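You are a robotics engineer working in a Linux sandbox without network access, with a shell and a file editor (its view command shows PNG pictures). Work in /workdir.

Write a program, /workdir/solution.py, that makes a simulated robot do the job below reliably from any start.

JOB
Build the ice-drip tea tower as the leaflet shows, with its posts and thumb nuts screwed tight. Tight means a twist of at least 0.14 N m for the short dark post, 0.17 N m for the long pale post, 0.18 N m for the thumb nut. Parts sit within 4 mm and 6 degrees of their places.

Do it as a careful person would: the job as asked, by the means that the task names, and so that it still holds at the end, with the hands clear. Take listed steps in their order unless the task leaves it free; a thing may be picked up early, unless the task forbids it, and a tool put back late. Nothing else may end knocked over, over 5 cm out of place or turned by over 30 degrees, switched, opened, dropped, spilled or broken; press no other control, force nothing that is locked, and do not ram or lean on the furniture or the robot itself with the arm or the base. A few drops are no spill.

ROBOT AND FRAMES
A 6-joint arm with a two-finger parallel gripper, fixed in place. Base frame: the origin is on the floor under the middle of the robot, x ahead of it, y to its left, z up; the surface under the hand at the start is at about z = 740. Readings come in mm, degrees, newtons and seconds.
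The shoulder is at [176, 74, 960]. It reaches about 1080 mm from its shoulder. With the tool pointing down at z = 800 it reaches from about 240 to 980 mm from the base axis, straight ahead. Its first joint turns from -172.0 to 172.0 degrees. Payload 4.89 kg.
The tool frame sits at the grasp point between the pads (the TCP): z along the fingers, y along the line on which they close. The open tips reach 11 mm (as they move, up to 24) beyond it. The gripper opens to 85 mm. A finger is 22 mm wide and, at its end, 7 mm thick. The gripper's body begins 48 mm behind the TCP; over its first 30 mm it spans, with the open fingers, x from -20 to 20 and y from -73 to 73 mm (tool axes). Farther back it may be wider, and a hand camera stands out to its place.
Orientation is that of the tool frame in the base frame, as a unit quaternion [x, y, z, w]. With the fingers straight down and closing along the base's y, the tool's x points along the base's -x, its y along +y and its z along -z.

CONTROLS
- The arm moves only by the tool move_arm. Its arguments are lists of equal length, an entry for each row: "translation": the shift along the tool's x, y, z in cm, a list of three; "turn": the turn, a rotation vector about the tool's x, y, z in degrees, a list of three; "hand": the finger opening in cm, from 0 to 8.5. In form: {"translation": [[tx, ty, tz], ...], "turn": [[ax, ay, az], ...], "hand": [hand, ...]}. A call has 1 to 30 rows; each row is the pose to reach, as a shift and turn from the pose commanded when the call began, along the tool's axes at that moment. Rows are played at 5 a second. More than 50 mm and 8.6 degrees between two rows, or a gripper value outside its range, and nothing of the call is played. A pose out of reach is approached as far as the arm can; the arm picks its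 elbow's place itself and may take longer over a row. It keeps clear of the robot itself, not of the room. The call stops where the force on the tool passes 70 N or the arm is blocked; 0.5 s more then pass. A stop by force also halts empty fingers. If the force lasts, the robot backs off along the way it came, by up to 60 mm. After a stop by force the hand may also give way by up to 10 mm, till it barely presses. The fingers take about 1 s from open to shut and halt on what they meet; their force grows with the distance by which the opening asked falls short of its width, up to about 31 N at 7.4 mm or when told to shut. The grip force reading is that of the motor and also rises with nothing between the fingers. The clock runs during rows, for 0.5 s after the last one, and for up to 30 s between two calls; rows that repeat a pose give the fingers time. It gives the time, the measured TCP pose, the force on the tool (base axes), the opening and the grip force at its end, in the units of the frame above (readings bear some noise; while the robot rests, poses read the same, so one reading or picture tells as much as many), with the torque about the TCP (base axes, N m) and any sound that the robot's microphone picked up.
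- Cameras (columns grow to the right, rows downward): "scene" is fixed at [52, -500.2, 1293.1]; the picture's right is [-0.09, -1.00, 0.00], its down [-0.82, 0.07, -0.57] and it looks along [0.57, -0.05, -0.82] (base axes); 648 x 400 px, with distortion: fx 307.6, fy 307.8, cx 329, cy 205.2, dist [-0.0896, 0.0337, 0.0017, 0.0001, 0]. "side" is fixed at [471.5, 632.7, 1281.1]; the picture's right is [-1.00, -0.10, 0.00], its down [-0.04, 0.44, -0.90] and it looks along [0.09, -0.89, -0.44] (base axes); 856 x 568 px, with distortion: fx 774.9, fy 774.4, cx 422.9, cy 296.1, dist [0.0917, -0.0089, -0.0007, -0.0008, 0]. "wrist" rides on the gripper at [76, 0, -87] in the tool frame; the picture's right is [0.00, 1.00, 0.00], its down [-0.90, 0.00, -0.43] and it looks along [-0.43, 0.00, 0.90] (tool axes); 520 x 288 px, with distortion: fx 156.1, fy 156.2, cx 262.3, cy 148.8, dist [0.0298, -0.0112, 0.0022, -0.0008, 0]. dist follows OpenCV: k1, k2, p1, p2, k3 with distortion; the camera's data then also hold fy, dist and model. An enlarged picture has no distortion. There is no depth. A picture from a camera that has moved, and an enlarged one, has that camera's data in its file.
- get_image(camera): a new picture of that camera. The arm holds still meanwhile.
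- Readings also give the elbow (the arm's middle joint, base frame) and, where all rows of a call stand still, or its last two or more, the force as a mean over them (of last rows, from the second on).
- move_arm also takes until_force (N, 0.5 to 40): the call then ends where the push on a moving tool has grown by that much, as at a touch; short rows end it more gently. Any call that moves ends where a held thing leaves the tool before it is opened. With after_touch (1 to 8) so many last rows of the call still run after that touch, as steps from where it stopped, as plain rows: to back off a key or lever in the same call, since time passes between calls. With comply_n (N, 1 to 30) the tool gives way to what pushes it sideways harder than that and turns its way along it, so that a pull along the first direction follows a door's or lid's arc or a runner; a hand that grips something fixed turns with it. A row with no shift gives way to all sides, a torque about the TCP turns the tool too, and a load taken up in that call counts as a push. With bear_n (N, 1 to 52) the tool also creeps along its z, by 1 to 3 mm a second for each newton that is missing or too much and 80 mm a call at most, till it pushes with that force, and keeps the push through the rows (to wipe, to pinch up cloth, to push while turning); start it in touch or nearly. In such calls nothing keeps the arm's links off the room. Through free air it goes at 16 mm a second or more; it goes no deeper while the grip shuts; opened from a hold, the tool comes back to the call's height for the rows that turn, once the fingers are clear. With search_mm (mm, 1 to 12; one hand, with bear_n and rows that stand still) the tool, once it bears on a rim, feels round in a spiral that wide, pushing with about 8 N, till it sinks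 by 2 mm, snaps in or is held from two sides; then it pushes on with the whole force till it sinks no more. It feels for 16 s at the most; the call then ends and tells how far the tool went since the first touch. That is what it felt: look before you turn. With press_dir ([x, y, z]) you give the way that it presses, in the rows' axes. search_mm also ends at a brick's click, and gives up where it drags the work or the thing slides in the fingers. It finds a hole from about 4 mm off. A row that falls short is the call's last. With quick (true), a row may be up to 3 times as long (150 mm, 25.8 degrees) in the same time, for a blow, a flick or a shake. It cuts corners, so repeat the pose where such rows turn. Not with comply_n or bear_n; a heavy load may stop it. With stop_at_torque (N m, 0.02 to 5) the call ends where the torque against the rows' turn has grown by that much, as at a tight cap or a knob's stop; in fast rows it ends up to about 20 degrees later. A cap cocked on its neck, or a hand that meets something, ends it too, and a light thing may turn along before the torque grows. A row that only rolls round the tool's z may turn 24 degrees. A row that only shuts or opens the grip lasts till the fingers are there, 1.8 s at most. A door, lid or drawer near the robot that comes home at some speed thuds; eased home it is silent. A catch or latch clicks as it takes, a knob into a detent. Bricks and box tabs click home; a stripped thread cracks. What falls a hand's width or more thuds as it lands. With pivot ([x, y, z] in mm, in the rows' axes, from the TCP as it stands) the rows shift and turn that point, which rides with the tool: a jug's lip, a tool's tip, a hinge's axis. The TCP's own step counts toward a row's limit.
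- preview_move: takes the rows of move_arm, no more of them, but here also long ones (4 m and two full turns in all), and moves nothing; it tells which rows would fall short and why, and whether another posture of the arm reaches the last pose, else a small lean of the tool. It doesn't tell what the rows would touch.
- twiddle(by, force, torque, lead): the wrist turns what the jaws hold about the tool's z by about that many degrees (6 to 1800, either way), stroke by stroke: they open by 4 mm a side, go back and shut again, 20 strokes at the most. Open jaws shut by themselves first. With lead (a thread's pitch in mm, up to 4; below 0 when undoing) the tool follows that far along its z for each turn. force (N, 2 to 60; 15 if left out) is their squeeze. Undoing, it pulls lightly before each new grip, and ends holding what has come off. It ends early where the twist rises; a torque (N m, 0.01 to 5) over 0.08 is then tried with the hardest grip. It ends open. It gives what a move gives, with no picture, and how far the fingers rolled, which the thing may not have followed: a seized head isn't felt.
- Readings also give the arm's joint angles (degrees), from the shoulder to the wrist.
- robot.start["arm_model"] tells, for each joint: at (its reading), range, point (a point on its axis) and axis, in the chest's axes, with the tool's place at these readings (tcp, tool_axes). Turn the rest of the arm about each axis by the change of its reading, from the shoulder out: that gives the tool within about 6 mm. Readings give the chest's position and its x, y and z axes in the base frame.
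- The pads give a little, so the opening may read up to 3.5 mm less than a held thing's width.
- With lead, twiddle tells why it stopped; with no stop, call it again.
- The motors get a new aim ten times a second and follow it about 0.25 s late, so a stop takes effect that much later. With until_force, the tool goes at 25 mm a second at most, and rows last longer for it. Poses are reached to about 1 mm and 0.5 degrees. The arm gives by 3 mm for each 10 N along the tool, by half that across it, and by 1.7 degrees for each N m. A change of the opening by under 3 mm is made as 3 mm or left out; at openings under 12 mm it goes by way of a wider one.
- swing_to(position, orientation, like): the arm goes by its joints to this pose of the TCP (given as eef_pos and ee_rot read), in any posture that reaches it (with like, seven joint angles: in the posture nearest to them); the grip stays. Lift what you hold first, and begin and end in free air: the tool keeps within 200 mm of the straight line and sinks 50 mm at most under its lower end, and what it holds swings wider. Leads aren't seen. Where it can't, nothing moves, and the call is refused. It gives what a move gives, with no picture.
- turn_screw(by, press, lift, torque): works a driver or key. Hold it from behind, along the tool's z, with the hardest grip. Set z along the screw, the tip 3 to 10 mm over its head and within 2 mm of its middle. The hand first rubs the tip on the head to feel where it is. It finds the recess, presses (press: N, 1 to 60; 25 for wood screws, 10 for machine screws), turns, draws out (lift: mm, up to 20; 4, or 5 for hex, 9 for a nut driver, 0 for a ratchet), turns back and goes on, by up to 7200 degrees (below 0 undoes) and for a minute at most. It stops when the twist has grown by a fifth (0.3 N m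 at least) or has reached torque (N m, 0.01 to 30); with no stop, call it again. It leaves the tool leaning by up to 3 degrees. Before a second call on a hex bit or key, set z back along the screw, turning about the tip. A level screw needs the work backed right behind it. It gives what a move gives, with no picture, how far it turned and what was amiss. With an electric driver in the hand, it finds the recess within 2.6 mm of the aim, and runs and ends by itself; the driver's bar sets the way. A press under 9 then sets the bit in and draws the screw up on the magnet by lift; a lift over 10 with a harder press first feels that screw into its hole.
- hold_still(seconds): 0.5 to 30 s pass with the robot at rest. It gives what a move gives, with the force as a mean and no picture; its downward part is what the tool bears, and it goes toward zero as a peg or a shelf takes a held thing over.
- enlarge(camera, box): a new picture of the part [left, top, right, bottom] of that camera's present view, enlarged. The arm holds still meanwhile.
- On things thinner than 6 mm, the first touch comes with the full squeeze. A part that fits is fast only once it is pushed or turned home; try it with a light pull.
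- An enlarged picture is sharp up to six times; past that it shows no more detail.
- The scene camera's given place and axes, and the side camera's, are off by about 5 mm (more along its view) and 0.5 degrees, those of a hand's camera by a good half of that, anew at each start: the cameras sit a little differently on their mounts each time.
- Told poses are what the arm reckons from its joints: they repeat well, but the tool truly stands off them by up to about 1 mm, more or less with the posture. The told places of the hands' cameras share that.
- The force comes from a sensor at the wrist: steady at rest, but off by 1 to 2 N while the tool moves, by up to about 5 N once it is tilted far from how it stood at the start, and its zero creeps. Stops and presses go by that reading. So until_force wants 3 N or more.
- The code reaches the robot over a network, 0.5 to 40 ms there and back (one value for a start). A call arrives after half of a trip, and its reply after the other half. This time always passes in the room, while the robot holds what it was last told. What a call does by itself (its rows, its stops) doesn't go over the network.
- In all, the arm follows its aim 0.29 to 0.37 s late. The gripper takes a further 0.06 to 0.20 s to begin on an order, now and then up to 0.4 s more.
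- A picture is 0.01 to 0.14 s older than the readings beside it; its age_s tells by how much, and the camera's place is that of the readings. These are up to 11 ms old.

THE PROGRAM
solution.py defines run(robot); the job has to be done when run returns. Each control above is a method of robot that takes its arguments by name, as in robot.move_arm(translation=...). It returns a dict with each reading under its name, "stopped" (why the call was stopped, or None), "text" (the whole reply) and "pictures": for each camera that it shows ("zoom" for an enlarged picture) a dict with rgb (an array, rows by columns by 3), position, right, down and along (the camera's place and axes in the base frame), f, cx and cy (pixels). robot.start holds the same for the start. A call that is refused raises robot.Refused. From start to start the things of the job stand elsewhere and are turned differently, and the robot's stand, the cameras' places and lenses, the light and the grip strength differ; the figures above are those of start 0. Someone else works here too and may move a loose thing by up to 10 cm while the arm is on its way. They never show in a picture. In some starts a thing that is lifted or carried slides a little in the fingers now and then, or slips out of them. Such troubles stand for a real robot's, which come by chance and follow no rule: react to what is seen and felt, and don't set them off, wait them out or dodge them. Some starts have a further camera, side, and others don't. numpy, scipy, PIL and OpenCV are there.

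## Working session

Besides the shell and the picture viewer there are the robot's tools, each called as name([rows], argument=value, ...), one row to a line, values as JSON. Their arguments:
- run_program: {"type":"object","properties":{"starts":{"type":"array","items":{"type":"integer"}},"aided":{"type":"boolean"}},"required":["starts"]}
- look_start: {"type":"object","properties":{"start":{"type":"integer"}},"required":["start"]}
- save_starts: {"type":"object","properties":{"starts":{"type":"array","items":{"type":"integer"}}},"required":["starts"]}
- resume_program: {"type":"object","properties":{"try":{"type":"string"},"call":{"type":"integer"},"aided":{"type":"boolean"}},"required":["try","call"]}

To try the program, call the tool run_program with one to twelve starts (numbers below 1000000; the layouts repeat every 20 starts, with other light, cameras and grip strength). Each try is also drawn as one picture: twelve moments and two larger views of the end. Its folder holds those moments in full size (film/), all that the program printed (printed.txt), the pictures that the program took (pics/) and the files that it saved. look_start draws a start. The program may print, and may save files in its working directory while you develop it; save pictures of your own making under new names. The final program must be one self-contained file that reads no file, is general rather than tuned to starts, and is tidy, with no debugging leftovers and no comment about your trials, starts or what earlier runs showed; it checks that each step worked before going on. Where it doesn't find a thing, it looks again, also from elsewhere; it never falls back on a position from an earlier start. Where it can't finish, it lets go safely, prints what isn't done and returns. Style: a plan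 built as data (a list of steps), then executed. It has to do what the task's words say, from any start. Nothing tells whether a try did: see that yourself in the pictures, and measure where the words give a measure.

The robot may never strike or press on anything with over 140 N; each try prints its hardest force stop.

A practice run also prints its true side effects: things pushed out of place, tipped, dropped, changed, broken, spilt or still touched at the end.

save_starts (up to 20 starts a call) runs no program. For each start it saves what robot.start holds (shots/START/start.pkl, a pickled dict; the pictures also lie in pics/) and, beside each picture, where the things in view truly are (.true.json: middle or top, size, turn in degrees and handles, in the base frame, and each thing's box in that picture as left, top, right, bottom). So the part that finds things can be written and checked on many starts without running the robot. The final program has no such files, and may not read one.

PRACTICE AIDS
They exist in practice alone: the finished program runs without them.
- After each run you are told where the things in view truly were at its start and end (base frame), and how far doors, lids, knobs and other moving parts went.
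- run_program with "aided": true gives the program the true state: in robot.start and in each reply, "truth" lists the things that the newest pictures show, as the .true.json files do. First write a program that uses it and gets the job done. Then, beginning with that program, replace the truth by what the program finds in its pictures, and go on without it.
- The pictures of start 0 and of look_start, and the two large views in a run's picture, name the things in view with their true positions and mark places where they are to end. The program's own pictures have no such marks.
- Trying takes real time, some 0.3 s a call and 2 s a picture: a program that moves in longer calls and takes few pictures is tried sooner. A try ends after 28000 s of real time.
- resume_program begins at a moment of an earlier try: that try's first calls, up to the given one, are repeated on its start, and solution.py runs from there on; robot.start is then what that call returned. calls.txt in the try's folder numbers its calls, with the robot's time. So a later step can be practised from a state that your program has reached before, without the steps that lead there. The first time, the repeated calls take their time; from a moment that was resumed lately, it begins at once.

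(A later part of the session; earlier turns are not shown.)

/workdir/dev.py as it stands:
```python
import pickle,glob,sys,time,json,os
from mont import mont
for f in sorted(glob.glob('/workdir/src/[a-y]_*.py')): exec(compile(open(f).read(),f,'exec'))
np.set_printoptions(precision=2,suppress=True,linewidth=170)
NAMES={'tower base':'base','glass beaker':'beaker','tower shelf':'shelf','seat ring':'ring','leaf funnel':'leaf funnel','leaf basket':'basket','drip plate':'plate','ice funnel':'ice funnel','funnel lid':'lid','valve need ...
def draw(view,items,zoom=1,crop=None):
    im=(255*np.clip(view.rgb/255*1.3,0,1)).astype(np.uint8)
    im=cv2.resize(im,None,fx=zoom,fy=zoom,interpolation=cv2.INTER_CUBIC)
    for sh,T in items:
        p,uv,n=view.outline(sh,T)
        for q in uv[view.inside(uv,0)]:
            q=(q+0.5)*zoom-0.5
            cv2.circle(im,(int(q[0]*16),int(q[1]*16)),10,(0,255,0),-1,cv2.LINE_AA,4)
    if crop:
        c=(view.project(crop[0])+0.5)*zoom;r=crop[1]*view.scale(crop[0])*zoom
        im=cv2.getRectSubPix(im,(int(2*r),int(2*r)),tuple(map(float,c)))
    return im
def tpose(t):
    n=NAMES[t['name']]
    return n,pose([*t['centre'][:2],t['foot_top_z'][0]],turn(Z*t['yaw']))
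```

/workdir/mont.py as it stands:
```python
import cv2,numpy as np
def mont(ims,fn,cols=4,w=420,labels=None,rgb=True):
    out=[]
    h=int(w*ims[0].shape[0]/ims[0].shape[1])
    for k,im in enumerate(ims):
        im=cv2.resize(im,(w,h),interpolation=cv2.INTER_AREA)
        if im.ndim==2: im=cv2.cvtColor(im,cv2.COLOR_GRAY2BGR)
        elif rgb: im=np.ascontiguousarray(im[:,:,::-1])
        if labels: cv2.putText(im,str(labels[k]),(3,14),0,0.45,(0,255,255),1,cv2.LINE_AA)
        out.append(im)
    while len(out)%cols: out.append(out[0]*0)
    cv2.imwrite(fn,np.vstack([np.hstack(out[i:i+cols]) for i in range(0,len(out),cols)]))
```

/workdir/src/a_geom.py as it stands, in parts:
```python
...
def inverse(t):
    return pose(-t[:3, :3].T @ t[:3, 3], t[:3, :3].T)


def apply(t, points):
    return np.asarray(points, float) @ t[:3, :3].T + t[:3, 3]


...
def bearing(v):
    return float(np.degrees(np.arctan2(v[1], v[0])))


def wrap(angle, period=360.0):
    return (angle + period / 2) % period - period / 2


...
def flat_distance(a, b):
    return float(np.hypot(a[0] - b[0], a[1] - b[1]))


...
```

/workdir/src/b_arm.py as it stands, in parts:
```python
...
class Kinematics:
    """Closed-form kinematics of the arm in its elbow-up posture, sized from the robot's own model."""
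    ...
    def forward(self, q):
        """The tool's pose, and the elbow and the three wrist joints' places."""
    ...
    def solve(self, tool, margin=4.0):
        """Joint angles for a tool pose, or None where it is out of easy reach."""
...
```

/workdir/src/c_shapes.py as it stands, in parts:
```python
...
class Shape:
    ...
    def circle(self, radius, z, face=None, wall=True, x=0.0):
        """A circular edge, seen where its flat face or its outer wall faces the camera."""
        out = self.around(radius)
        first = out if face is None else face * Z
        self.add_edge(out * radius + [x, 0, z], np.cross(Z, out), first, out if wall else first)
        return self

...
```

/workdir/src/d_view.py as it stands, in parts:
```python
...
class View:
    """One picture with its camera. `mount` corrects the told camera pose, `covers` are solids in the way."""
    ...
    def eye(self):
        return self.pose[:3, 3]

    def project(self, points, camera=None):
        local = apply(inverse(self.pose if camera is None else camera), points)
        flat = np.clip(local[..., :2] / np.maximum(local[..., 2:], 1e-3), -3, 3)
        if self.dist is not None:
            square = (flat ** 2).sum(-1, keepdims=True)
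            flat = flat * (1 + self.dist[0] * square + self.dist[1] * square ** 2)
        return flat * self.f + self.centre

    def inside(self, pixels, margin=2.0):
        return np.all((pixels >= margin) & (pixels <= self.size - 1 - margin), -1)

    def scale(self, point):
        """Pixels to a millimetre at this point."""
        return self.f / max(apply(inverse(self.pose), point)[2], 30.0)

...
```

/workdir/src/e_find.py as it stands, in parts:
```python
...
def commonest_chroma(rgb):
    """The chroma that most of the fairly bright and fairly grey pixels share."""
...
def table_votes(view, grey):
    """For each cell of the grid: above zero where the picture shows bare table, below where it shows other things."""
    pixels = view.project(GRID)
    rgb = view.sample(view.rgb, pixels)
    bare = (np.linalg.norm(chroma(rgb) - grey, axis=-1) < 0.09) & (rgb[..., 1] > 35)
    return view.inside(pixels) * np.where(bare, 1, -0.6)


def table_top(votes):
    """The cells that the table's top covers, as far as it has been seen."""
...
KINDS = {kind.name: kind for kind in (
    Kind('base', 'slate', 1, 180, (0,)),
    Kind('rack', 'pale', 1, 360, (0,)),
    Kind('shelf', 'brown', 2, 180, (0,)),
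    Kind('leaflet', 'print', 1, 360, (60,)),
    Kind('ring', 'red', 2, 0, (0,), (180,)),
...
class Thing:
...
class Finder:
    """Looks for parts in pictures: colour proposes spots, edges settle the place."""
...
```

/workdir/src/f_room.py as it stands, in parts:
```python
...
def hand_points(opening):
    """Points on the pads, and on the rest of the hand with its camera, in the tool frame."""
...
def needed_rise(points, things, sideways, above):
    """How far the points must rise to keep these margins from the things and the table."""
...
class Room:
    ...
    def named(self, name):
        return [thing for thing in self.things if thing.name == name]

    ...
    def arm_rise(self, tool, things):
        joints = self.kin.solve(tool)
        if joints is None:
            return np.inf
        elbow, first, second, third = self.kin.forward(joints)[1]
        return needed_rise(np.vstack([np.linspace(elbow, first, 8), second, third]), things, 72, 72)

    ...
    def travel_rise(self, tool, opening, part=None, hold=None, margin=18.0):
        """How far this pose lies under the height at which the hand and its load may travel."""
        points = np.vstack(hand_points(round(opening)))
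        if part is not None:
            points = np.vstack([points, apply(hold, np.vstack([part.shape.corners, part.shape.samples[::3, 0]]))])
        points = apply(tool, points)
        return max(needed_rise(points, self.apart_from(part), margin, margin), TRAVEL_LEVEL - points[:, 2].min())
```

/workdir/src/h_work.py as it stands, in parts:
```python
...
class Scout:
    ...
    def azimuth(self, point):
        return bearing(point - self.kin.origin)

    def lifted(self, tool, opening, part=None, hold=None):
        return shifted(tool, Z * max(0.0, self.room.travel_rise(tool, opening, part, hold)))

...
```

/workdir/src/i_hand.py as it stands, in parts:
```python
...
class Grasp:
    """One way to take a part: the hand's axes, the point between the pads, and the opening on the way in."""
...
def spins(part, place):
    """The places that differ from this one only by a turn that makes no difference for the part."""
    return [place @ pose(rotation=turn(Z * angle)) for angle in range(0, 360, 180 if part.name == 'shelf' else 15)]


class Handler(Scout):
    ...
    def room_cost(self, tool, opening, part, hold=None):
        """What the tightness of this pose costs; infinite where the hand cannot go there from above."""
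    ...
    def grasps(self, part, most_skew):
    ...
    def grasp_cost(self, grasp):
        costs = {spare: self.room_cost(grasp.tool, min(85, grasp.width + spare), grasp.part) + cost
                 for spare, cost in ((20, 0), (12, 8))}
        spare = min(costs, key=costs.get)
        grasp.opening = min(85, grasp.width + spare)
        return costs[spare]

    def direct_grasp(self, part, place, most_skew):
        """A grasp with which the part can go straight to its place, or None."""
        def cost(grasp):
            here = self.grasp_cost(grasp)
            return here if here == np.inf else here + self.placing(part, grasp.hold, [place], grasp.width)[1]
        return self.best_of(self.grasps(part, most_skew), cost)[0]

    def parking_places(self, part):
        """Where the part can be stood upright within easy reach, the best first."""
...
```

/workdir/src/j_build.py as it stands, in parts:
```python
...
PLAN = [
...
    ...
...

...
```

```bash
        for place in self.parking_places(part):
            def cost(grasp):
                here = self.grasp_cost(grasp)
                return here if here == np.inf else here + self.placing(part, grasp.hold, [place], grasp.width)[1]
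            grasp = self.best_of(options, cost)[0]
            if grasp is not None:
                return grasp, place
        raise Trouble(f'the hand finds no way to take the {part.name}')

    def confirm(self, part, view):
        """Fits the loose part to the picture; tells whether it is there."""
        found = self.finder.settle(part.kind, part.place, [view], self.room.apart_from(part))
        if found.score < 0.3:
            return False
        part.place, part.score = found.place, found.score
        return True

    def take(self, grasp):
        """Takes the part. Returns False, with the hand still empty, where it is no longer in its place."""
        part = grasp.part
        self.travel(self.lifted(grasp.tool, grasp.opening), grasp.opening)
        if not self.confirm(part, self.camera.frame(apply(part.place, part.shape.corners), 25)):
            return False
        grasp = grasp.renewed()
        top = apply(part.place, part.shape.corners)[:, 2].max()
        lowest = apply(grasp.tool, hand_points(round(grasp.opening))[0])[:, 2].min()
        self.expect_free(self.arm.move(shifted(grasp.tool, Z * max(0.0, top + 12 - lowest)), step=25))
        self.expect_free(self.arm.move(grasp.tool, step=5, until_force=5))
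        self.confirm(part, self.camera.frame(apply(part.place, part.shape.corners), 10))
        grasp = grasp.renewed()
        if np.linalg.norm(grasp.tool[:3, 3] - self.arm.tool[:3, 3]) > 0.8:
            self.expect_free(self.arm.move(self.arm.aim @ inverse(self.arm.tool) @ grasp.tool))
        self.arm.play([self.arm.aim], grasp.width - 9)
        if not grasp.width - 5 < self.arm.opening < grasp.width + 2:
            raise Trouble(f'the fingers did not close on the {part.name} as they should')
        self.held, self.hold = part, squared(inverse(self.arm.tool) @ part.place, part)
        self.track(self.camera.frame(self.load_points(), 10))
        self.expect_free(self.arm.move(shifted(self.arm.aim, Z * 34), step=12))
        return True

    def load_points(self):
        return apply(self.arm.tool @ self.hold, self.held.shape.corners)

    def track(self, view):
        """Fits the held part's pose in the fingers to the picture."""
        tool, shape = self.arm.tool, self.held.shape
        place = refine(shape, tool @ self.hold, [view], [3, 0.3, 3, 0, 3, 0], tool @ pose(Z * 15))
        self.held.place = place
        return support(shape, place, [view])[0]

    def lower(self, tool, entry):
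        """Lowers the hand toward this pose till it bears. Returns how far above the pose that is."""
        start = self.arm.aim[2, 3] - tool[2, 3]
        heights, height = [], start
        while height > -4:
            height -= 1.2 if height < 5 or entry - 4 < height < entry + 6 else 4
            heights.append(height)
        self.arm.follow([shifted(tool, Z * h) for h in heights], until_force=4)
        return self.arm.tool[2, 3] - tool[2, 3]

    def release(self, width):
        self.held.place = self.arm.tool @ self.hold
        self.arm.play([self.arm.aim], min(85, width + 12))
        self.held = self.hold = None
        self.rise()

    def rise(self):
        self.expect_free(self.arm.move(self.lifted(self.arm.aim, self.arm.opening, self.held, self.hold), step=25))

    def park(self, place, width):
        """Stands the held part at the place."""
        part = self.held
        tool = self.placing(part, self.hold, [place], width)[0]
        self.travel(shifted(tool, Z * 45))
        self.track(self.camera.frame(self.load_points(), 10))
        self.lower(tool, 26 if place[2, 3] > TABLE else 0)
        self.release(width)
        part.place = pose(part.place[:3, 3] * [1, 1, 0] + Z * place[2, 3], turn(Z * bearing(part.place[:3, 0])))


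def squared(hold, part):
    """The pose that a part takes between the shut pads: in their middle and square to them."""
    axis = unit(hold[:3, 2] * [1, 0, 1])
    across = np.cross(Y, axis)
    period = {'shelf': 180}.get(part.name, 30 if 'post' in part.name else 1)
    spin = period * round(np.degrees(np.arctan2(hold[1, 0], hold[:3, 0] @ across)) / period)
    return pose(hold[:3, 3] * [1, 0, 1], np.column_stack([across, Y, axis]) @ turn(Z * spin))
E
cat > src/j_build.py <<'E'


# ----------------------------------------------------------------------------
# The tower
# ----------------------------------------------------------------------------

class Step:
    """One part of the leaflet.

    It ends `height` above the table and `offset` along the base from its middle, on the part of the step `on`.
    It meets that part `entry` above its seat. A part that is screwed needs the twist `torque`.
    """

    def __init__(self, label, name, on, height, entry, offset=0.0, torque=0.0):
        self.label, self.name, self.on = label, name, on
        self.height, self.entry, self.offset, self.torque = height, entry, offset, torque


PLAN = [
    Step('first dark post', 'dark post', 'base', 22, 12, STUD, 0.14),
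    Step('second dark post', 'dark post', 'base', 22, 12, -STUD, 0.14),
    Step('beaker', 'beaker', 'base', 18, 4),
    Step('lower shelf', 'shelf', 'base', 98, 22),
    Step('first pale post', 'pale post', 'base', 108, 12, STUD, 0.17),
    Step('second pale post', 'pale post', 'base', 108, 12, -STUD, 0.17),
    Step('lower ring', 'ring', 'lower shelf', 99, 9),
    Step('leaf funnel', 'leaf funnel', 'lower ring', 91, 26),
    Step('basket', 'basket', 'leaf funnel', 135, 28),
    Step('drip plate', 'plate', 'basket', 164, 7),
    Step('upper shelf', 'shelf', 'base', 200, 22),
    Step('first nut', 'nut', 'base', 210, 12, STUD, 0.18),
    Step('second nut', 'nut', 'base', 210, 12, -STUD, 0.18),
    Step('upper ring', 'ring', 'upper shelf', 201, 9),
    Step('ice funnel', 'ice funnel', 'upper ring', 193, 26),
    Step('lid', 'lid', 'ice funnel', 277, 8),
    Step('needle', 'needle', 'lid', 210, 84),
]


class Builder(Handler):
    def __init__(self, robot):
        super().__init__(robot)
        self.built = {}

    def seat_of(self, step):
        base, under = self.built['base'], self.built[step.on]
        axis = apply(under.place, [step.offset, 0, under.shape.height])
        return pose([axis[0], axis[1], TABLE + step.height], base.place[:3, :3])

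    def fetch(self, step):
        """Takes a part for the step in such a way that it can be put in its place. Returns the grasp."""
        loose = [part for part in self.room.named(step.name) if part not in self.built.values()]
        if not loose:
            raise Trouble(f'no {step.name} is to be seen')
        part = min(loose, key=lambda thing: flat_distance(thing.middle, self.kin.origin))
        for _ in range(4):
            grasp, place = self.direct_grasp(part, self.seat_of(step), 3 if step.torque else 14), None
            if grasp is None:
                grasp, place = self.parking_grasp(part)
            if not self.take(grasp):
                raise Trouble(f'the {step.name} is gone')
            if place is None:
                return grasp
            self.park(place, grasp.width)
        raise Trouble(f'the {step.name} cannot be taken upright')

    def check_tower(self, view, step):
        """Fits the tower as a whole, and then the part that bears the next one, to the picture."""
        tower = list(self.built.values())
        covers = self.held.solids if self.held else []
        move = align([(t.shape, t.place) for t in tower], [view], [1, 1, 0, 0, 0, 0.5], self.built['base'].place, covers)
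        for thing in tower:
            thing.place = move @ thing.place
        under = self.built[step.on]
        if step.on != 'base':
            covers = covers + [solid for thing in tower if thing is not under for solid in thing.solids]
            under.place = refine(under.shape, under.place, [view], [1, 1, 0, 0, 0, 0], covers=covers)

    def put(self, step):
        grasp = self.fetch(step)
        part = self.held
        tool = self.placing(part, self.hold, [self.seat_of(step)], grasp.width)[0]
        self.travel(shifted(tool, Z * (step.entry + 22)))
        seat = self.seat_of(step)
        view = self.camera.frame(np.vstack([self.load_points(), seat[:3, 3]]), 30)
        self.track(view)
        self.check_tower(view, step)
        tool = shifted(tool, (self.seat_of(step) - seat)[:3, 3] + (self.arm.aim - self.arm.tool)[:3, 3] * [1, 1, 0])
        self.arm.move(shifted(tool, Z * (step.entry + 10)))
        short = self.lower(tool, step.entry)
        if step.torque:
            self.screw(step)
        elif short > 2.5:
            raise Trouble(f'the {step.name} stands {short:.0f} mm proud')
        self.release(grasp.width)
        part.place = pose(self.seat_of(step)[:3, 3], turn(Z * bearing(part.place[:3, 0])))
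        self.built[step.label] = part
        self.camera.frame(apply(part.place, part.shape.corners), 40)

    def screw(self, step):
        for _ in range(3):
            reply = self.arm.note(self.robot.twiddle(by=1800, force=20, torque=step.torque * 1.4, lead=1.25))
            self.arm.aim = self.arm.tool.copy()
            self.camera.frame(self.load_points(), 30)
            if 'twist' in reply['text']:
                break


def run(robot):
    builder = Builder(robot)
    builder.survey()
    builder.built['base'] = builder.room.named('base')[0]
    for step in PLAN:
        builder.put(step)
E
cat > src/z_dev.py <<'E'


# ---------------- development hooks (not part of the final program) ----------------
import pickle, time, traceback, os
np.set_printoptions(precision=2, suppress=True, linewidth=200)
_log = open('log.txt', 'w')
_S = dict(calls=0, pics=0, t=0.0, b=None, depth=0, truth=None)
def LOG(*a):
    print(f"[{_S['t']:6.1f} c{_S['calls']} p{_S['pics']}]" + ' ' * _S['depth'], *a, file=_log, flush=True)
def P6(T):
    return f"{T[:3,3].round(1)} r{turn_vector(T).round(1)}"
def brief(x):
    if isinstance(x, Thing): return f"<{x.name} {x.middle.round(1)} tilt{x.tilt:.0f} s{x.score:.2f}>"
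    if isinstance(x, Grasp): return f"<grasp {x.part.name} yaw{x.yaw:.0f} lean{x.lean} skew{x.skew:.0f} open{x.opening:.0f} along{x.along}>"
    if isinstance(x, Step): return x.label
    if isinstance(x, View): return f"view{getattr(x,'number','')}"
    if isinstance(x, np.ndarray) and x.shape == (4, 4): return f"T{x[:3,3].round(1)}"
    if isinstance(x, (tuple, list)): return '(' + ','.join(brief(y) for y in x[:6]) + ')'
    if isinstance(x, float): return f"{x:.2f}"
    return str(x)
class _Robot:
    def __init__(self, robot):
        self._r = robot; self.start = robot.start; self.Refused = robot.Refused
    def __getattr__(self, name):
        f = getattr(self._r, name)
        def call(**k):
            r = f(**k); _S['calls'] += 1
            if r.get('truth'): _S['truth'] = r['truth']
            if 't' in r: _S['t'] = r['t']
            if name == 'enlarge': _S['pics'] += 1
            elif name == 'move_arm':
                o = {a: b for a, b in k.items() if a not in ('translation', 'turn', 'hand')}
                if o or r['stopped'] or len(k['hand']) == 1:
                    LOG('  . move', len(k['hand']), 'hand', round(k['hand'][-1] * 10, 1), o or '', r['stopped'] or '', np.array(r['eef_pos']), 'F', np.array(r['force']), 'op', r['opening'], r['gripper_force'], r.get('sound', '') or '')
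            else: LOG('  .', name, k, r['text'].split('joint angles')[0].replace('\n', ' | ')[:700])
            return r
        return call
def _trace(cls, *names):
    for name in names:
        def make(f, name):
            def g(self, *a, **k):
                LOG('>', name, *[brief(x) for x in a]); _S['depth'] += 1; t0 = time.process_time()
                try: r = f(self, *a, **k)
                finally: _S['depth'] -= 1
                dt = time.process_time() - t0
                if r is not None or dt > 3: LOG('<', name, brief(r), f'cpu{dt:.1f}' if dt > 1 else '')
                return r
            return g
        if hasattr(cls, name): setattr(cls, name, make(getattr(cls, name), name))
def _state():
    b = _S['b']
    return dict(things=[(t.name, t.place.copy(), t.score) for t in b.room.things], mount=b.camera.mount.copy(), tool=b.arm.tool.copy(), opening=b.arm.opening,
                held=None if b.held is None else b.room.things.index(b.held), hold=b.hold, built={k: b.room.things.index(v) for k, v in b.built.items()},
                grey=None if b.finder is None else b.finder.grey, bias=b.camera.bias.copy(), on_tool=b.camera.on_tool.copy(), truth=_S['truth'])
_take = Camera.take
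def take(self, box):
    v = _take(self, box); v.number = _S['pics']
    os.makedirs('views', exist_ok=True)
    pickle.dump(dict(told=v.told, f=v.f, centre=v.centre, rgb=cv2.imencode('.png', v.raw)[1], covers=v.covers, state=_state()), open(f'views/{v.number:03d}.pkl', 'wb'))
    return v
Camera.take = take
_init = View.__init__
def init(self, picture, *a):
    _init(self, picture, *a); self.raw = picture['rgb']
View.__init__ = init
_binit = Builder.__init__
def binit(self, robot):
    _binit(self, robot); _S['b'] = self
    if RESUME:
        st = pickle.load(open(RESUME, 'rb'))
        self.room.things += [Thing(KINDS[n], p, s) for n, p, s in st['things']]
        self.built = {k: self.room.things[i] for k, i in st['built'].items()}
        self.camera.mount[:] = st['mount']; self.camera.bias = st['bias']; self.camera.on_tool = st['on_tool']
        self.finder = Finder(st['grey'], np.unpackbits(st['cells'])[:GRID[..., 0].size].reshape(GRID.shape[:2]) > 0)
        self.survey = lambda: None
        PLAN[:] = [s for s in PLAN if s.label not in self.built]
Builder.__init__ = binit
_put = Builder.put
def put(self, step):
    st = _state(); st['cells'] = np.packbits(self.finder.cells)
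    pickle.dump(st, open(f"state_{_S['calls']}.pkl", 'wb'))
    if STOP == step.label: raise SystemError('dev stop')
    return _put(self, step)
Builder.put = put
exec(open('/workdir/dev_extra.py').read())
_run = run
def run(robot):
    if RESUME:
        robot.start.update({k: v for k, v in pickle.load(open(os.path.dirname(RESUME) + '/start.pkl', 'rb')).items() if k not in robot.start or k in ('pictures', 'arm_model')})
    pickle.dump(dict(robot.start), open('start.pkl', 'wb'))
    _S['truth'] = robot.start.get('truth')
    try: _run(_Robot(robot))
    except Exception:
        LOG(traceback.format_exc()); print(traceback.format_exc()[-300:])
    if _S['b'] is not None: print('built', len(_S['b'].built) - 1, 't', _S['t'])
E
cat > dev_extra.py <<'E'
_track = Handler.track
def track(self, view):
    h = self.hold.copy(); r = _track(self, view); n = inverse(self.arm.tool) @ self.held.place
    c = apply(inverse(h), Z * 15)
    LOG('  track', brief(view), 'shift', apply(n, c) - Z * 15, 'rot', turn_vector(n @ inverse(h)), 'support', brief(r)); return r
Handler.track = track
_confirm = Handler.confirm
def confirm(self, part, view):
    p = part.place.copy(); m = part.middle; r = _confirm(self, part, view)
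    LOG('  confirm', brief(view), r, brief(part), 'moved', part.middle - m, turn_vector(part.place @ inverse(p))[2].round(1)); return r
Handler.confirm = confirm
_ct = Builder.check_tower
def ct(self, view, step):
    p = self.built['base'].place.copy(); s = self.seat_of(step); r = _ct(self, view, step)
    LOG('  tower', brief(view), 'base', (self.built['base'].place - p)[:2, 3], turn_vector(self.built['base'].place @ inverse(p))[2].round(2), 'seat', (self.seat_of(step) - s)[:2, 3]); return r
Builder.check_tower = ct
_sv = Scout.survey
def sv(self):
    _sv(self); LOG('mount', P6(self.camera.mount), 'bias', self.camera.bias)
    for t in self.room.things: LOG('   ', brief(t))
Scout.survey = sv
_trace(Builder, 'put', 'take', 'park', 'lower', 'screw', 'release', 'direct_grasp', 'parking_grasp', 'survey', 'scan_table')
E
cat > build.sh <<'E'
#!/bin/bash
# build.sh [final] | build.sh [STOP label] [RESUME file]
cd /workdir
if [ "$1" = final ]; then cat src/[a-y]_*.py > solution.py
else (cat src/[a-y]_*.py; echo; echo "STOP = '$1'; RESUME = '$2'"; sed -e "/^exec(open('.workdir.dev_extra/{r dev_extra.py" -e 'd}' src/z_dev.py) > solution.py; fi
python3 -m py_compile solution.py && wc -l solution.py
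E
chmod +x build.sh; ./build.sh "second dark post"
cat > t9.py <<'E'
from dev import *
class R: pass
for f in sys.argv[1:]:
    d=pickle.load(open(f+'/data.pkl','rb'));r=R();r.start=d['start'];b=Builder(r)
    sv=[View(x['pic'],np.eye(4)) for x in d['shots'] if x['tag']=='survey']
    g=commonest_chroma(np.vstack([v.rgb for v in sv]));b.finder=Finder(g,table_top(sum(table_votes(v,g) for v in sv)))
    b.room.things+=[Thing(KINDS[n],p,s) for n,p,s in pickle.load(open(f+'/things.pkl','rb'))]
    b.built['base']=b.room.named('base')[0];out=[];t0=time.time()
    for step in PLAN:
        loose=[p for p in b.room.named(step.name) if p not in b.built.values()]
        if not loose: out.append(step.name+' missing');break
        part=min(loose,key=lambda t:flat_distance(t.middle,b.kin.origin));o=step.name[:6]
        for i in range(3):
            gr=b.direct_grasp(part,b.seat_of(step),3 if step.torque else 14)
            if gr is not None:
                o+=f' D{gr.lean}/{b.grasp_cost(gr):.0f}/{b.placing(part,gr.hold,[b.seat_of(step)],gr.width)[1]:.0f}';break
            try: gr,pl=b.parking_grasp(part)
            except Trouble: o+=' NOWAY';break
            o+=f' P{gr.lean},{gr.skew:.0f}/{b.grasp_cost(gr):.0f}/{b.placing(part,gr.hold,[pl],gr.width)[1]:.0f}'+('R' if pl[2,3]>741 else '');part.place=pl
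        part.place=b.seat_of(step);b.built[step.label]=part;out.append(o)
    print(f[-7:],round(time.time()-t0),' | '.join(out),flush=True)
E
python3 t9.py runs/006_start{21,25,26,30,31,32,35,36,37,39}
```

```text
1628 solution.py
start21 2 dark p NOWAY | dark p P-36,54/12/0 D0/0/0 | beaker D0/0/1 | shelf D0/0/3 | pale p D0/0/0 | pale p D0/0/0 | ring D0/0/1 | leaf f D0/0/1 | basket D12/0/2 | plate D0/0/0 | shelf D0/0/3 | nut D0/0/0 | nut D0/0/0 | ring D12/0/0 | ice fu D0/0/0 | lid P24,24/0/0 D0/0/0 | needle D0/0/0
start25 8 dark p NOWAY | dark p NOWAY | beaker D0/0/2 | shelf D0/0/3 | pale p D0/0/0 | pale p D0/0/0 | ring D0/0/13 | leaf f D0/0/2 | basket D0/0/1 | plate D0/0/2 | shelf D0/0/3 | nut D0/0/0 | nut D0/0/0 | ring D-12/0/0 | ice fu D0/0/0 | lid D0/0/0 | needle D0/0/0
start26 6 dark p P-45,45/0/0 D0/0/0 | dark p NOWAY | beaker D0/0/0 | shelf D0/0/0 | pale p D0/0/0 | pale p D0/0/0 | ring D0/0/14 | leaf f D0/0/0 | basket D0/0/0 | plate D0/0/0 | shelf D0/0/0 | nut P12,12/0/0 D0/0/0 | nut D0/0/0 | ring D0/0/0 | ice fu P24,24/0/0R D0/0/0 | lid D12/0/0 | needle D0/0/0
start30 7 dark p P-45,45/0/0 D0/0/0 | dark p NOWAY | beaker D0/0/2 | shelf D0/0/3 | pale p D0/0/0 | pale p D0/0/0 | ring D0/0/13 | leaf f D0/0/2 | basket D0/0/1 | plate D0/0/1 | shelf D-12/0/3 | nut D0/0/0 | nut D0/0/0 | ring D-12/0/0 | ice fu D0/0/0 | lid D12/0/0 | needle D0/0/0
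start31 7 dark p NOWAY | dark p NOWAY | beaker D0/0/1 | shelf D0/0/3 | pale p D0/0/0 | pale p D0/0/0 | ring D0/0/13 | leaf f D0/0/1 | basket D0/0/1 | plate D0/0/1 | shelf D0/0/3 | nut D0/12/0 | nut D0/0/0 | ring D0/0/0 | ice fu D0/0/0 | lid D0/0/0 | needle D0/0/0
start32 14 dark p NOWAY | dark p P-45,45/0/0 D0/0/0 | beaker D0/0/0 | shelf D0/0/1 | pale p D0/0/0 | pale p D0/0/0 | ring D0/0/13 | leaf f D12/0/12 | basket D0/0/0 | plate D0/0/0 | shelf NOWAY | nut D0/0/0 | nut D0/0/0 | ring D0/0/0 | ice fu NOWAY | lid D0/0/0 | needle P12,12/0/0 D0/0/0
start35 5 dark p P-45,45/0/0 D0/0/0 | dark p NOWAY | beaker D0/0/2 | shelf D0/0/4 | pale p D0/0/0 | pale p D0/0/0 | ring D0/0/2 | leaf f NOWAY | basket D0/0/1 | plate D12/0/2 | shelf D0/0/3 | nut D0/0/0 | nut P12,12/0/0 P12,12/0/0 P12,12/0/0 | ring D0/0/0 | ice fu D12/0/0 | lid D0/0/0 | needle D0/0/0
start36 8 dark p P-45,45/0/0 D0/0/0 | dark p P-45,45/12/0 D0/0/0 | beaker D0/0/2 | shelf D0/0/3 | pale p D0/0/0 | pale p D0/0/0 | ring D0/0/13 | leaf f D0/0/2 | basket D-12/0/2 | plate D0/0/1 | shelf D-12/0/3 | nut D0/0/0 | nut P-12,12/0/0 D0/0/0 | ring D0/0/0 | ice fu NOWAY | lid D0/0/0 | needle D0/0/0
start37 6 dark p NOWAY | dark p NOWAY | beaker D0/0/2 | shelf D0/0/3 | pale p D0/0/0 | pale p D0/0/0 | ring D0/0/13 | leaf f NOWAY | basket D0/0/2 | plate D0/0/1 | shelf D-12/0/3 | nut D0/0/0 | nut D0/0/0 | ring D0/0/0 | ice fu D0/0/0 | lid D0/0/0 | needle D0/0/0
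start39 7 dark p P-45,45/12/0 D0/0/0 | dark p P36,54/0/0 D0/0/0 | beaker D0/0/1 | shelf D0/0/3 | pale p D0/0/0 | pale p D0/0/0 | ring D0/0/13 | leaf f D0/0/1 | basket D0/0/1 | plate D0/0/1 | shelf D0/0/3 | nut D0/0/0 | nut P-12,12/0/0 P-12,12/0/0 P-12,12/0/0 | ring D0/0/0 | ice fu D0/0/0 | lid D0/0/0 | needle D0/0/0
```

```bash
cd /workdir; cat > t10.py <<'E'
from dev import *
class R: pass
def load(f):
    d=pickle.load(open(f+'/data.pkl','rb'));r=R();r.start=d['start'];b=Builder(r)
    sv=[View(x['pic'],np.eye(4)) for x in d['shots'] if x['tag']=='survey']
    g=commonest_chroma(np.vstack([v.rgb for v in sv]));b.finder=Finder(g,table_top(sum(table_votes(v,g) for v in sv)))
    b.room.things+=[Thing(KINDS[n],p,s) for n,p,s in pickle.load(open(f+'/things.pkl','rb'))]
    return b
def why(b,g):
    if b.kin.solve(g.tool) is None: return 'ik'
    pads,body=(apply(g.tool,p) for p in hand_points(round(g.width+12)))
    o=[]
    for t in b.room.things:
        if t is g.part:
            if needed_rise(body,[t],2,2)>0:o.append('self')
        else:
            if needed_rise(body,[t],2.5,6)>0:o.append('b:'+t.name)
            if needed_rise(pads,[t],2.5,.5)>0:o.append('p:'+t.name)
    if len(o)>10:o=['table']
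    if b.room.arm_rise(g.tool,b.room.things)>0:o.append('arm')
    if b.kin.solve(b.lifted(g.tool,g.width+12,g.part,g.hold)) is None:o.append('liftik')
    return ','.join(o) or 'OK'
if __name__=='__main__':
  for f,n in (('21','dark post'),('25','dark post'),('35','leaf funnel'),('32','shelf'),('32','ice funnel'),('36','ice funnel'),('37','leaf funnel'),('39','nut')):
    b=load('runs/006_start'+f)
    for p in b.room.named(n):
        az=b.azimuth(p.middle)
        print(f,n,'r',round(flat_distance(p.middle,b.kin.origin)),'axis rel',round(wrap(bearing(p.place[:3,2 if n!='shelf' else 0])-az)),[(round(wrap(g.yaw-az)),g.lean,round(g.skew),why(b,g)) for c,g in b.grasps(p,58)][:14 if n!='nut' else 3])
E
python3 t10.py
```

```text
21 dark post r 593 axis rel 11 [(11, -36, 54, 'b:pale post'), (11, -45, 45, 'b:pale post'), (11, -54, 36, 'b:pale post'), (-169, 36, 54, 'b:pale post'), (-169, 45, 45, 'b:dark post,b:pale post'), (-169, 54, 36, 'table')]
21 dark post r 747 axis rel -137 [(-137, -36, 54, 'OK'), (-137, -45, 45, 'b:pale post,arm'), (-137, -54, 36, 'b:pale post,arm'), (43, 36, 54, 'b:pale post'), (43, 45, 45, 'b:pale post,arm'), (43, 54, 36, 'table,arm')]
25 dark post r 503 axis rel 25 [(25, -36, 54, 'b:beaker'), (25, -45, 45, 'b:beaker'), (25, -54, 36, 'b:pale post,b:beaker,arm'), (-155, 36, 54, 'b:dark post,b:beaker'), (-155, 45, 45, 'b:dark post,b:beaker'), (-155, 54, 36, 'table,arm')]
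25 dark post r 622 axis rel -136 [(-136, -36, 54, 'b:pale post'), (-136, -45, 45, 'b:pale post'), (-136, -54, 36, 'b:pale post'), (44, 36, 54, 'b:dark post,b:pale post,b:beaker'), (44, 45, 45, 'b:dark post,b:pale post,b:beaker'), (44, 54, 36, 'table')]
35 leaf funnel r 796 axis rel -64 [(-64, 0, 57, 'p:rack'), (-64, -12, 45, 'p:rack'), (-64, -24, 33, 'p:rack'), (-64, -36, 21, 'p:rack'), (-64, -45, 12, 'p:rack,liftik'), (-64, -54, 3, 'ik'), (116, 0, 57, 'p:rack'), (116, 12, 45, 'p:rack'), (116, 24, 33, 'p:rack'), (116, 36, 21, 'p:rack'), (116, 45, 12, 'p:rack,liftik'), (116, 54, 3, 'ik')]
32 shelf r 852 axis rel 71 [(71, 0, 0, 'OK'), (71, 0, 0, 'OK'), (71, 0, 0, 'OK'), (71, 12, 12, 'OK'), (71, 12, 12, 'OK'), (71, 12, 12, 'OK'), (71, -12, 12, 'OK'), (71, -12, 12, 'OK'), (71, -12, 12, 'OK'), (71, 24, 24, 'OK'), (71, 24, 24, 'OK'), (71, 24, 24, 'OK'), (71, -24, 24, 'OK'), (71, -24, 24, 'liftik')]
32 shelf r 936 axis rel 73 [(73, 0, 0, 'ik'), (73, 0, 0, 'ik'), (73, 0, 0, 'ik'), (73, 12, 12, 'ik'), (73, 12, 12, 'ik'), (73, 12, 12, 'ik'), (73, -12, 12, 'ik'), (73, -12, 12, 'ik'), (73, -12, 12, 'ik'), (73, 24, 24, 'liftik'), (73, 24, 24, 'liftik'), (73, 24, 24, 'liftik'), (73, -24, 24, 'ik'), (73, -24, 24, 'ik')]
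32 ice funnel r 943 axis rel 22 [(22, -36, 54, 'ik'), (22, -45, 45, 'ik'), (22, -54, 36, 'ik'), (-158, 36, 54, 'ik'), (-158, 45, 45, 'ik'), (-158, 54, 36, 'ik')]
36 ice funnel r 926 axis rel 2 [(2, -36, 54, 'ik'), (2, -45, 45, 'ik'), (2, -54, 36, 'ik'), (-178, 36, 54, 'ik'), (-178, 45, 45, 'ik'), (-178, 54, 36, 'ik')]
37 leaf funnel r 851 axis rel 10 [(10, -36, 54, 'ik'), (10, -45, 45, 'ik'), (10, -54, 36, 'ik'), (-170, 36, 54, 'ik'), (-170, 45, 45, 'ik'), (-170, 54, 36, 'ik')]
39 nut r 372 axis rel 27 [(0, 0, 0, 'OK'), (0, 12, 12, 'OK'), (0, -12, 12, 'OK')]
39 nut r 694 axis rel 51 [(0, 0, 0, 'OK'), (0, 12, 12, 'OK'), (0, -12, 12, 'OK')]
```

```bash
cd /workdir; cat > t11.py <<'E'
from t10 import *
b=load('runs/006_start39');b.built['base']=b.room.named('base')[0]
for step in PLAN[:12]:
    part=[p for p in b.room.named(step.name) if p not in b.built.values()][0];part.place=b.seat_of(step);b.built[step.label]=part
step=PLAN[12];part=[p for p in b.room.named(step.name) if p not in b.built.values()][0]
g=Grasp(part,0,0);print(b.grasp_cost(g))
for sp in spins(part,b.seat_of(step))[::2]:
    g.tool=sp@inverse(g.hold);print(why(b,g),b.room_cost(g.tool,40,part,g.hold),b.room.travel_rise(g.tool,40,part,g.hold))
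print(b.direct_grasp(part,b.seat_of(step),3))
E
python3 t11.py
```

```text
inf
OK 0 29.500000000000004
OK 0 29.500000000000004
ik inf 29.500000000000004
OK 0 29.500000000000004
OK 0 29.500000000000004
OK 0 29.500000000000004
OK 0 29.500000000000004
OK 0 29.500000000000004
OK 0 29.500000000000004
OK 0 29.500000000000004
OK 0 29.500000000000004
OK 0 29.500000000000004
None
```

```bash
cd /workdir; cat >> t11.py <<'E'
print(part.middle, b.built['base'].middle)
for c,g in b.grasps(part,3)[::3]: print(c,g.yaw,why(b,g),b.grasp_cost(g))
print([p[:3,3] for p in b.parking_places(part)])
E
python3 t11.py | tail -10
```

```text
[ 493.79 -541.3   748.5 ] [ 472.9 -365.4  756.5]
0.44530222406280945 -51.310168378009976 b:shelf,b:shelf,arm inf
2.2453022240628098 -6.310168378009976 arm inf
4.04530222406281 38.689831621990024 arm inf
5.845302224062809 83.68983162199002 arm inf
6.754697775937191 128.68983162199004 arm inf
4.95469777593719 173.68983162199004 arm inf
3.15469777593719 218.68983162199004 arm inf
1.35469777593719 263.68983162199004 arm inf
[array([ 540., -560.,  740.]), array([ 580., -500.,  740.]), array([ 460., -620.,  740.]), array([ 620., -440.,  740.]), array([ 660., -240.,  740.]), array([ 600., -200.,  740.])]
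```

```bash
cd /workdir; cat > t12.py <<'E'
from dev import *
ims=[]
for i in range(20):
    st=pickle.load(open(f'shots/{i}/start.pkl','rb'));k=Kinematics(st)
    q=np.array(st['joint angles'])[[0,1,3,4,5,6]];T,J=k.forward(q)
    for cam in ('scene','side'):
        if cam not in st['pictures']: continue
        v=View(st['pictures'][cam],np.eye(4));px=v.project(J[1:])
        if not v.inside(px,25).all() or apply(inverse(v.pose),J[1:])[:,2].min()<100: continue
        im=cv2.resize(np.clip(st['pictures'][cam]['rgb']*1.5,0,255).astype(np.uint8),None,fx=4,fy=4,interpolation=cv2.INTER_CUBIC)
        for p in list(J[1:])+[J[1]+(J[0]-J[1])*s for s in (.3,.6)]:
            cv2.circle(im,tuple((v.project(p)*4+1.5).astype(int)),int(45*v.scale(p)*4),(0,255,0),1)
        c=v.project(J[2]-Z*40)*4;r=int(260*v.scale(J[2])*4)
        ims.append((v.scale(J[2]),cv2.getRectSubPix(im,(2*r,2*r),tuple(map(float,c)))))
ims.sort(key=lambda x:-x[0]);print(len(ims))
mont([x[1] for x in ims[:6]],'v/a.png',cols=3,w=500)
E
python3 t12.py
```

```text
2
```

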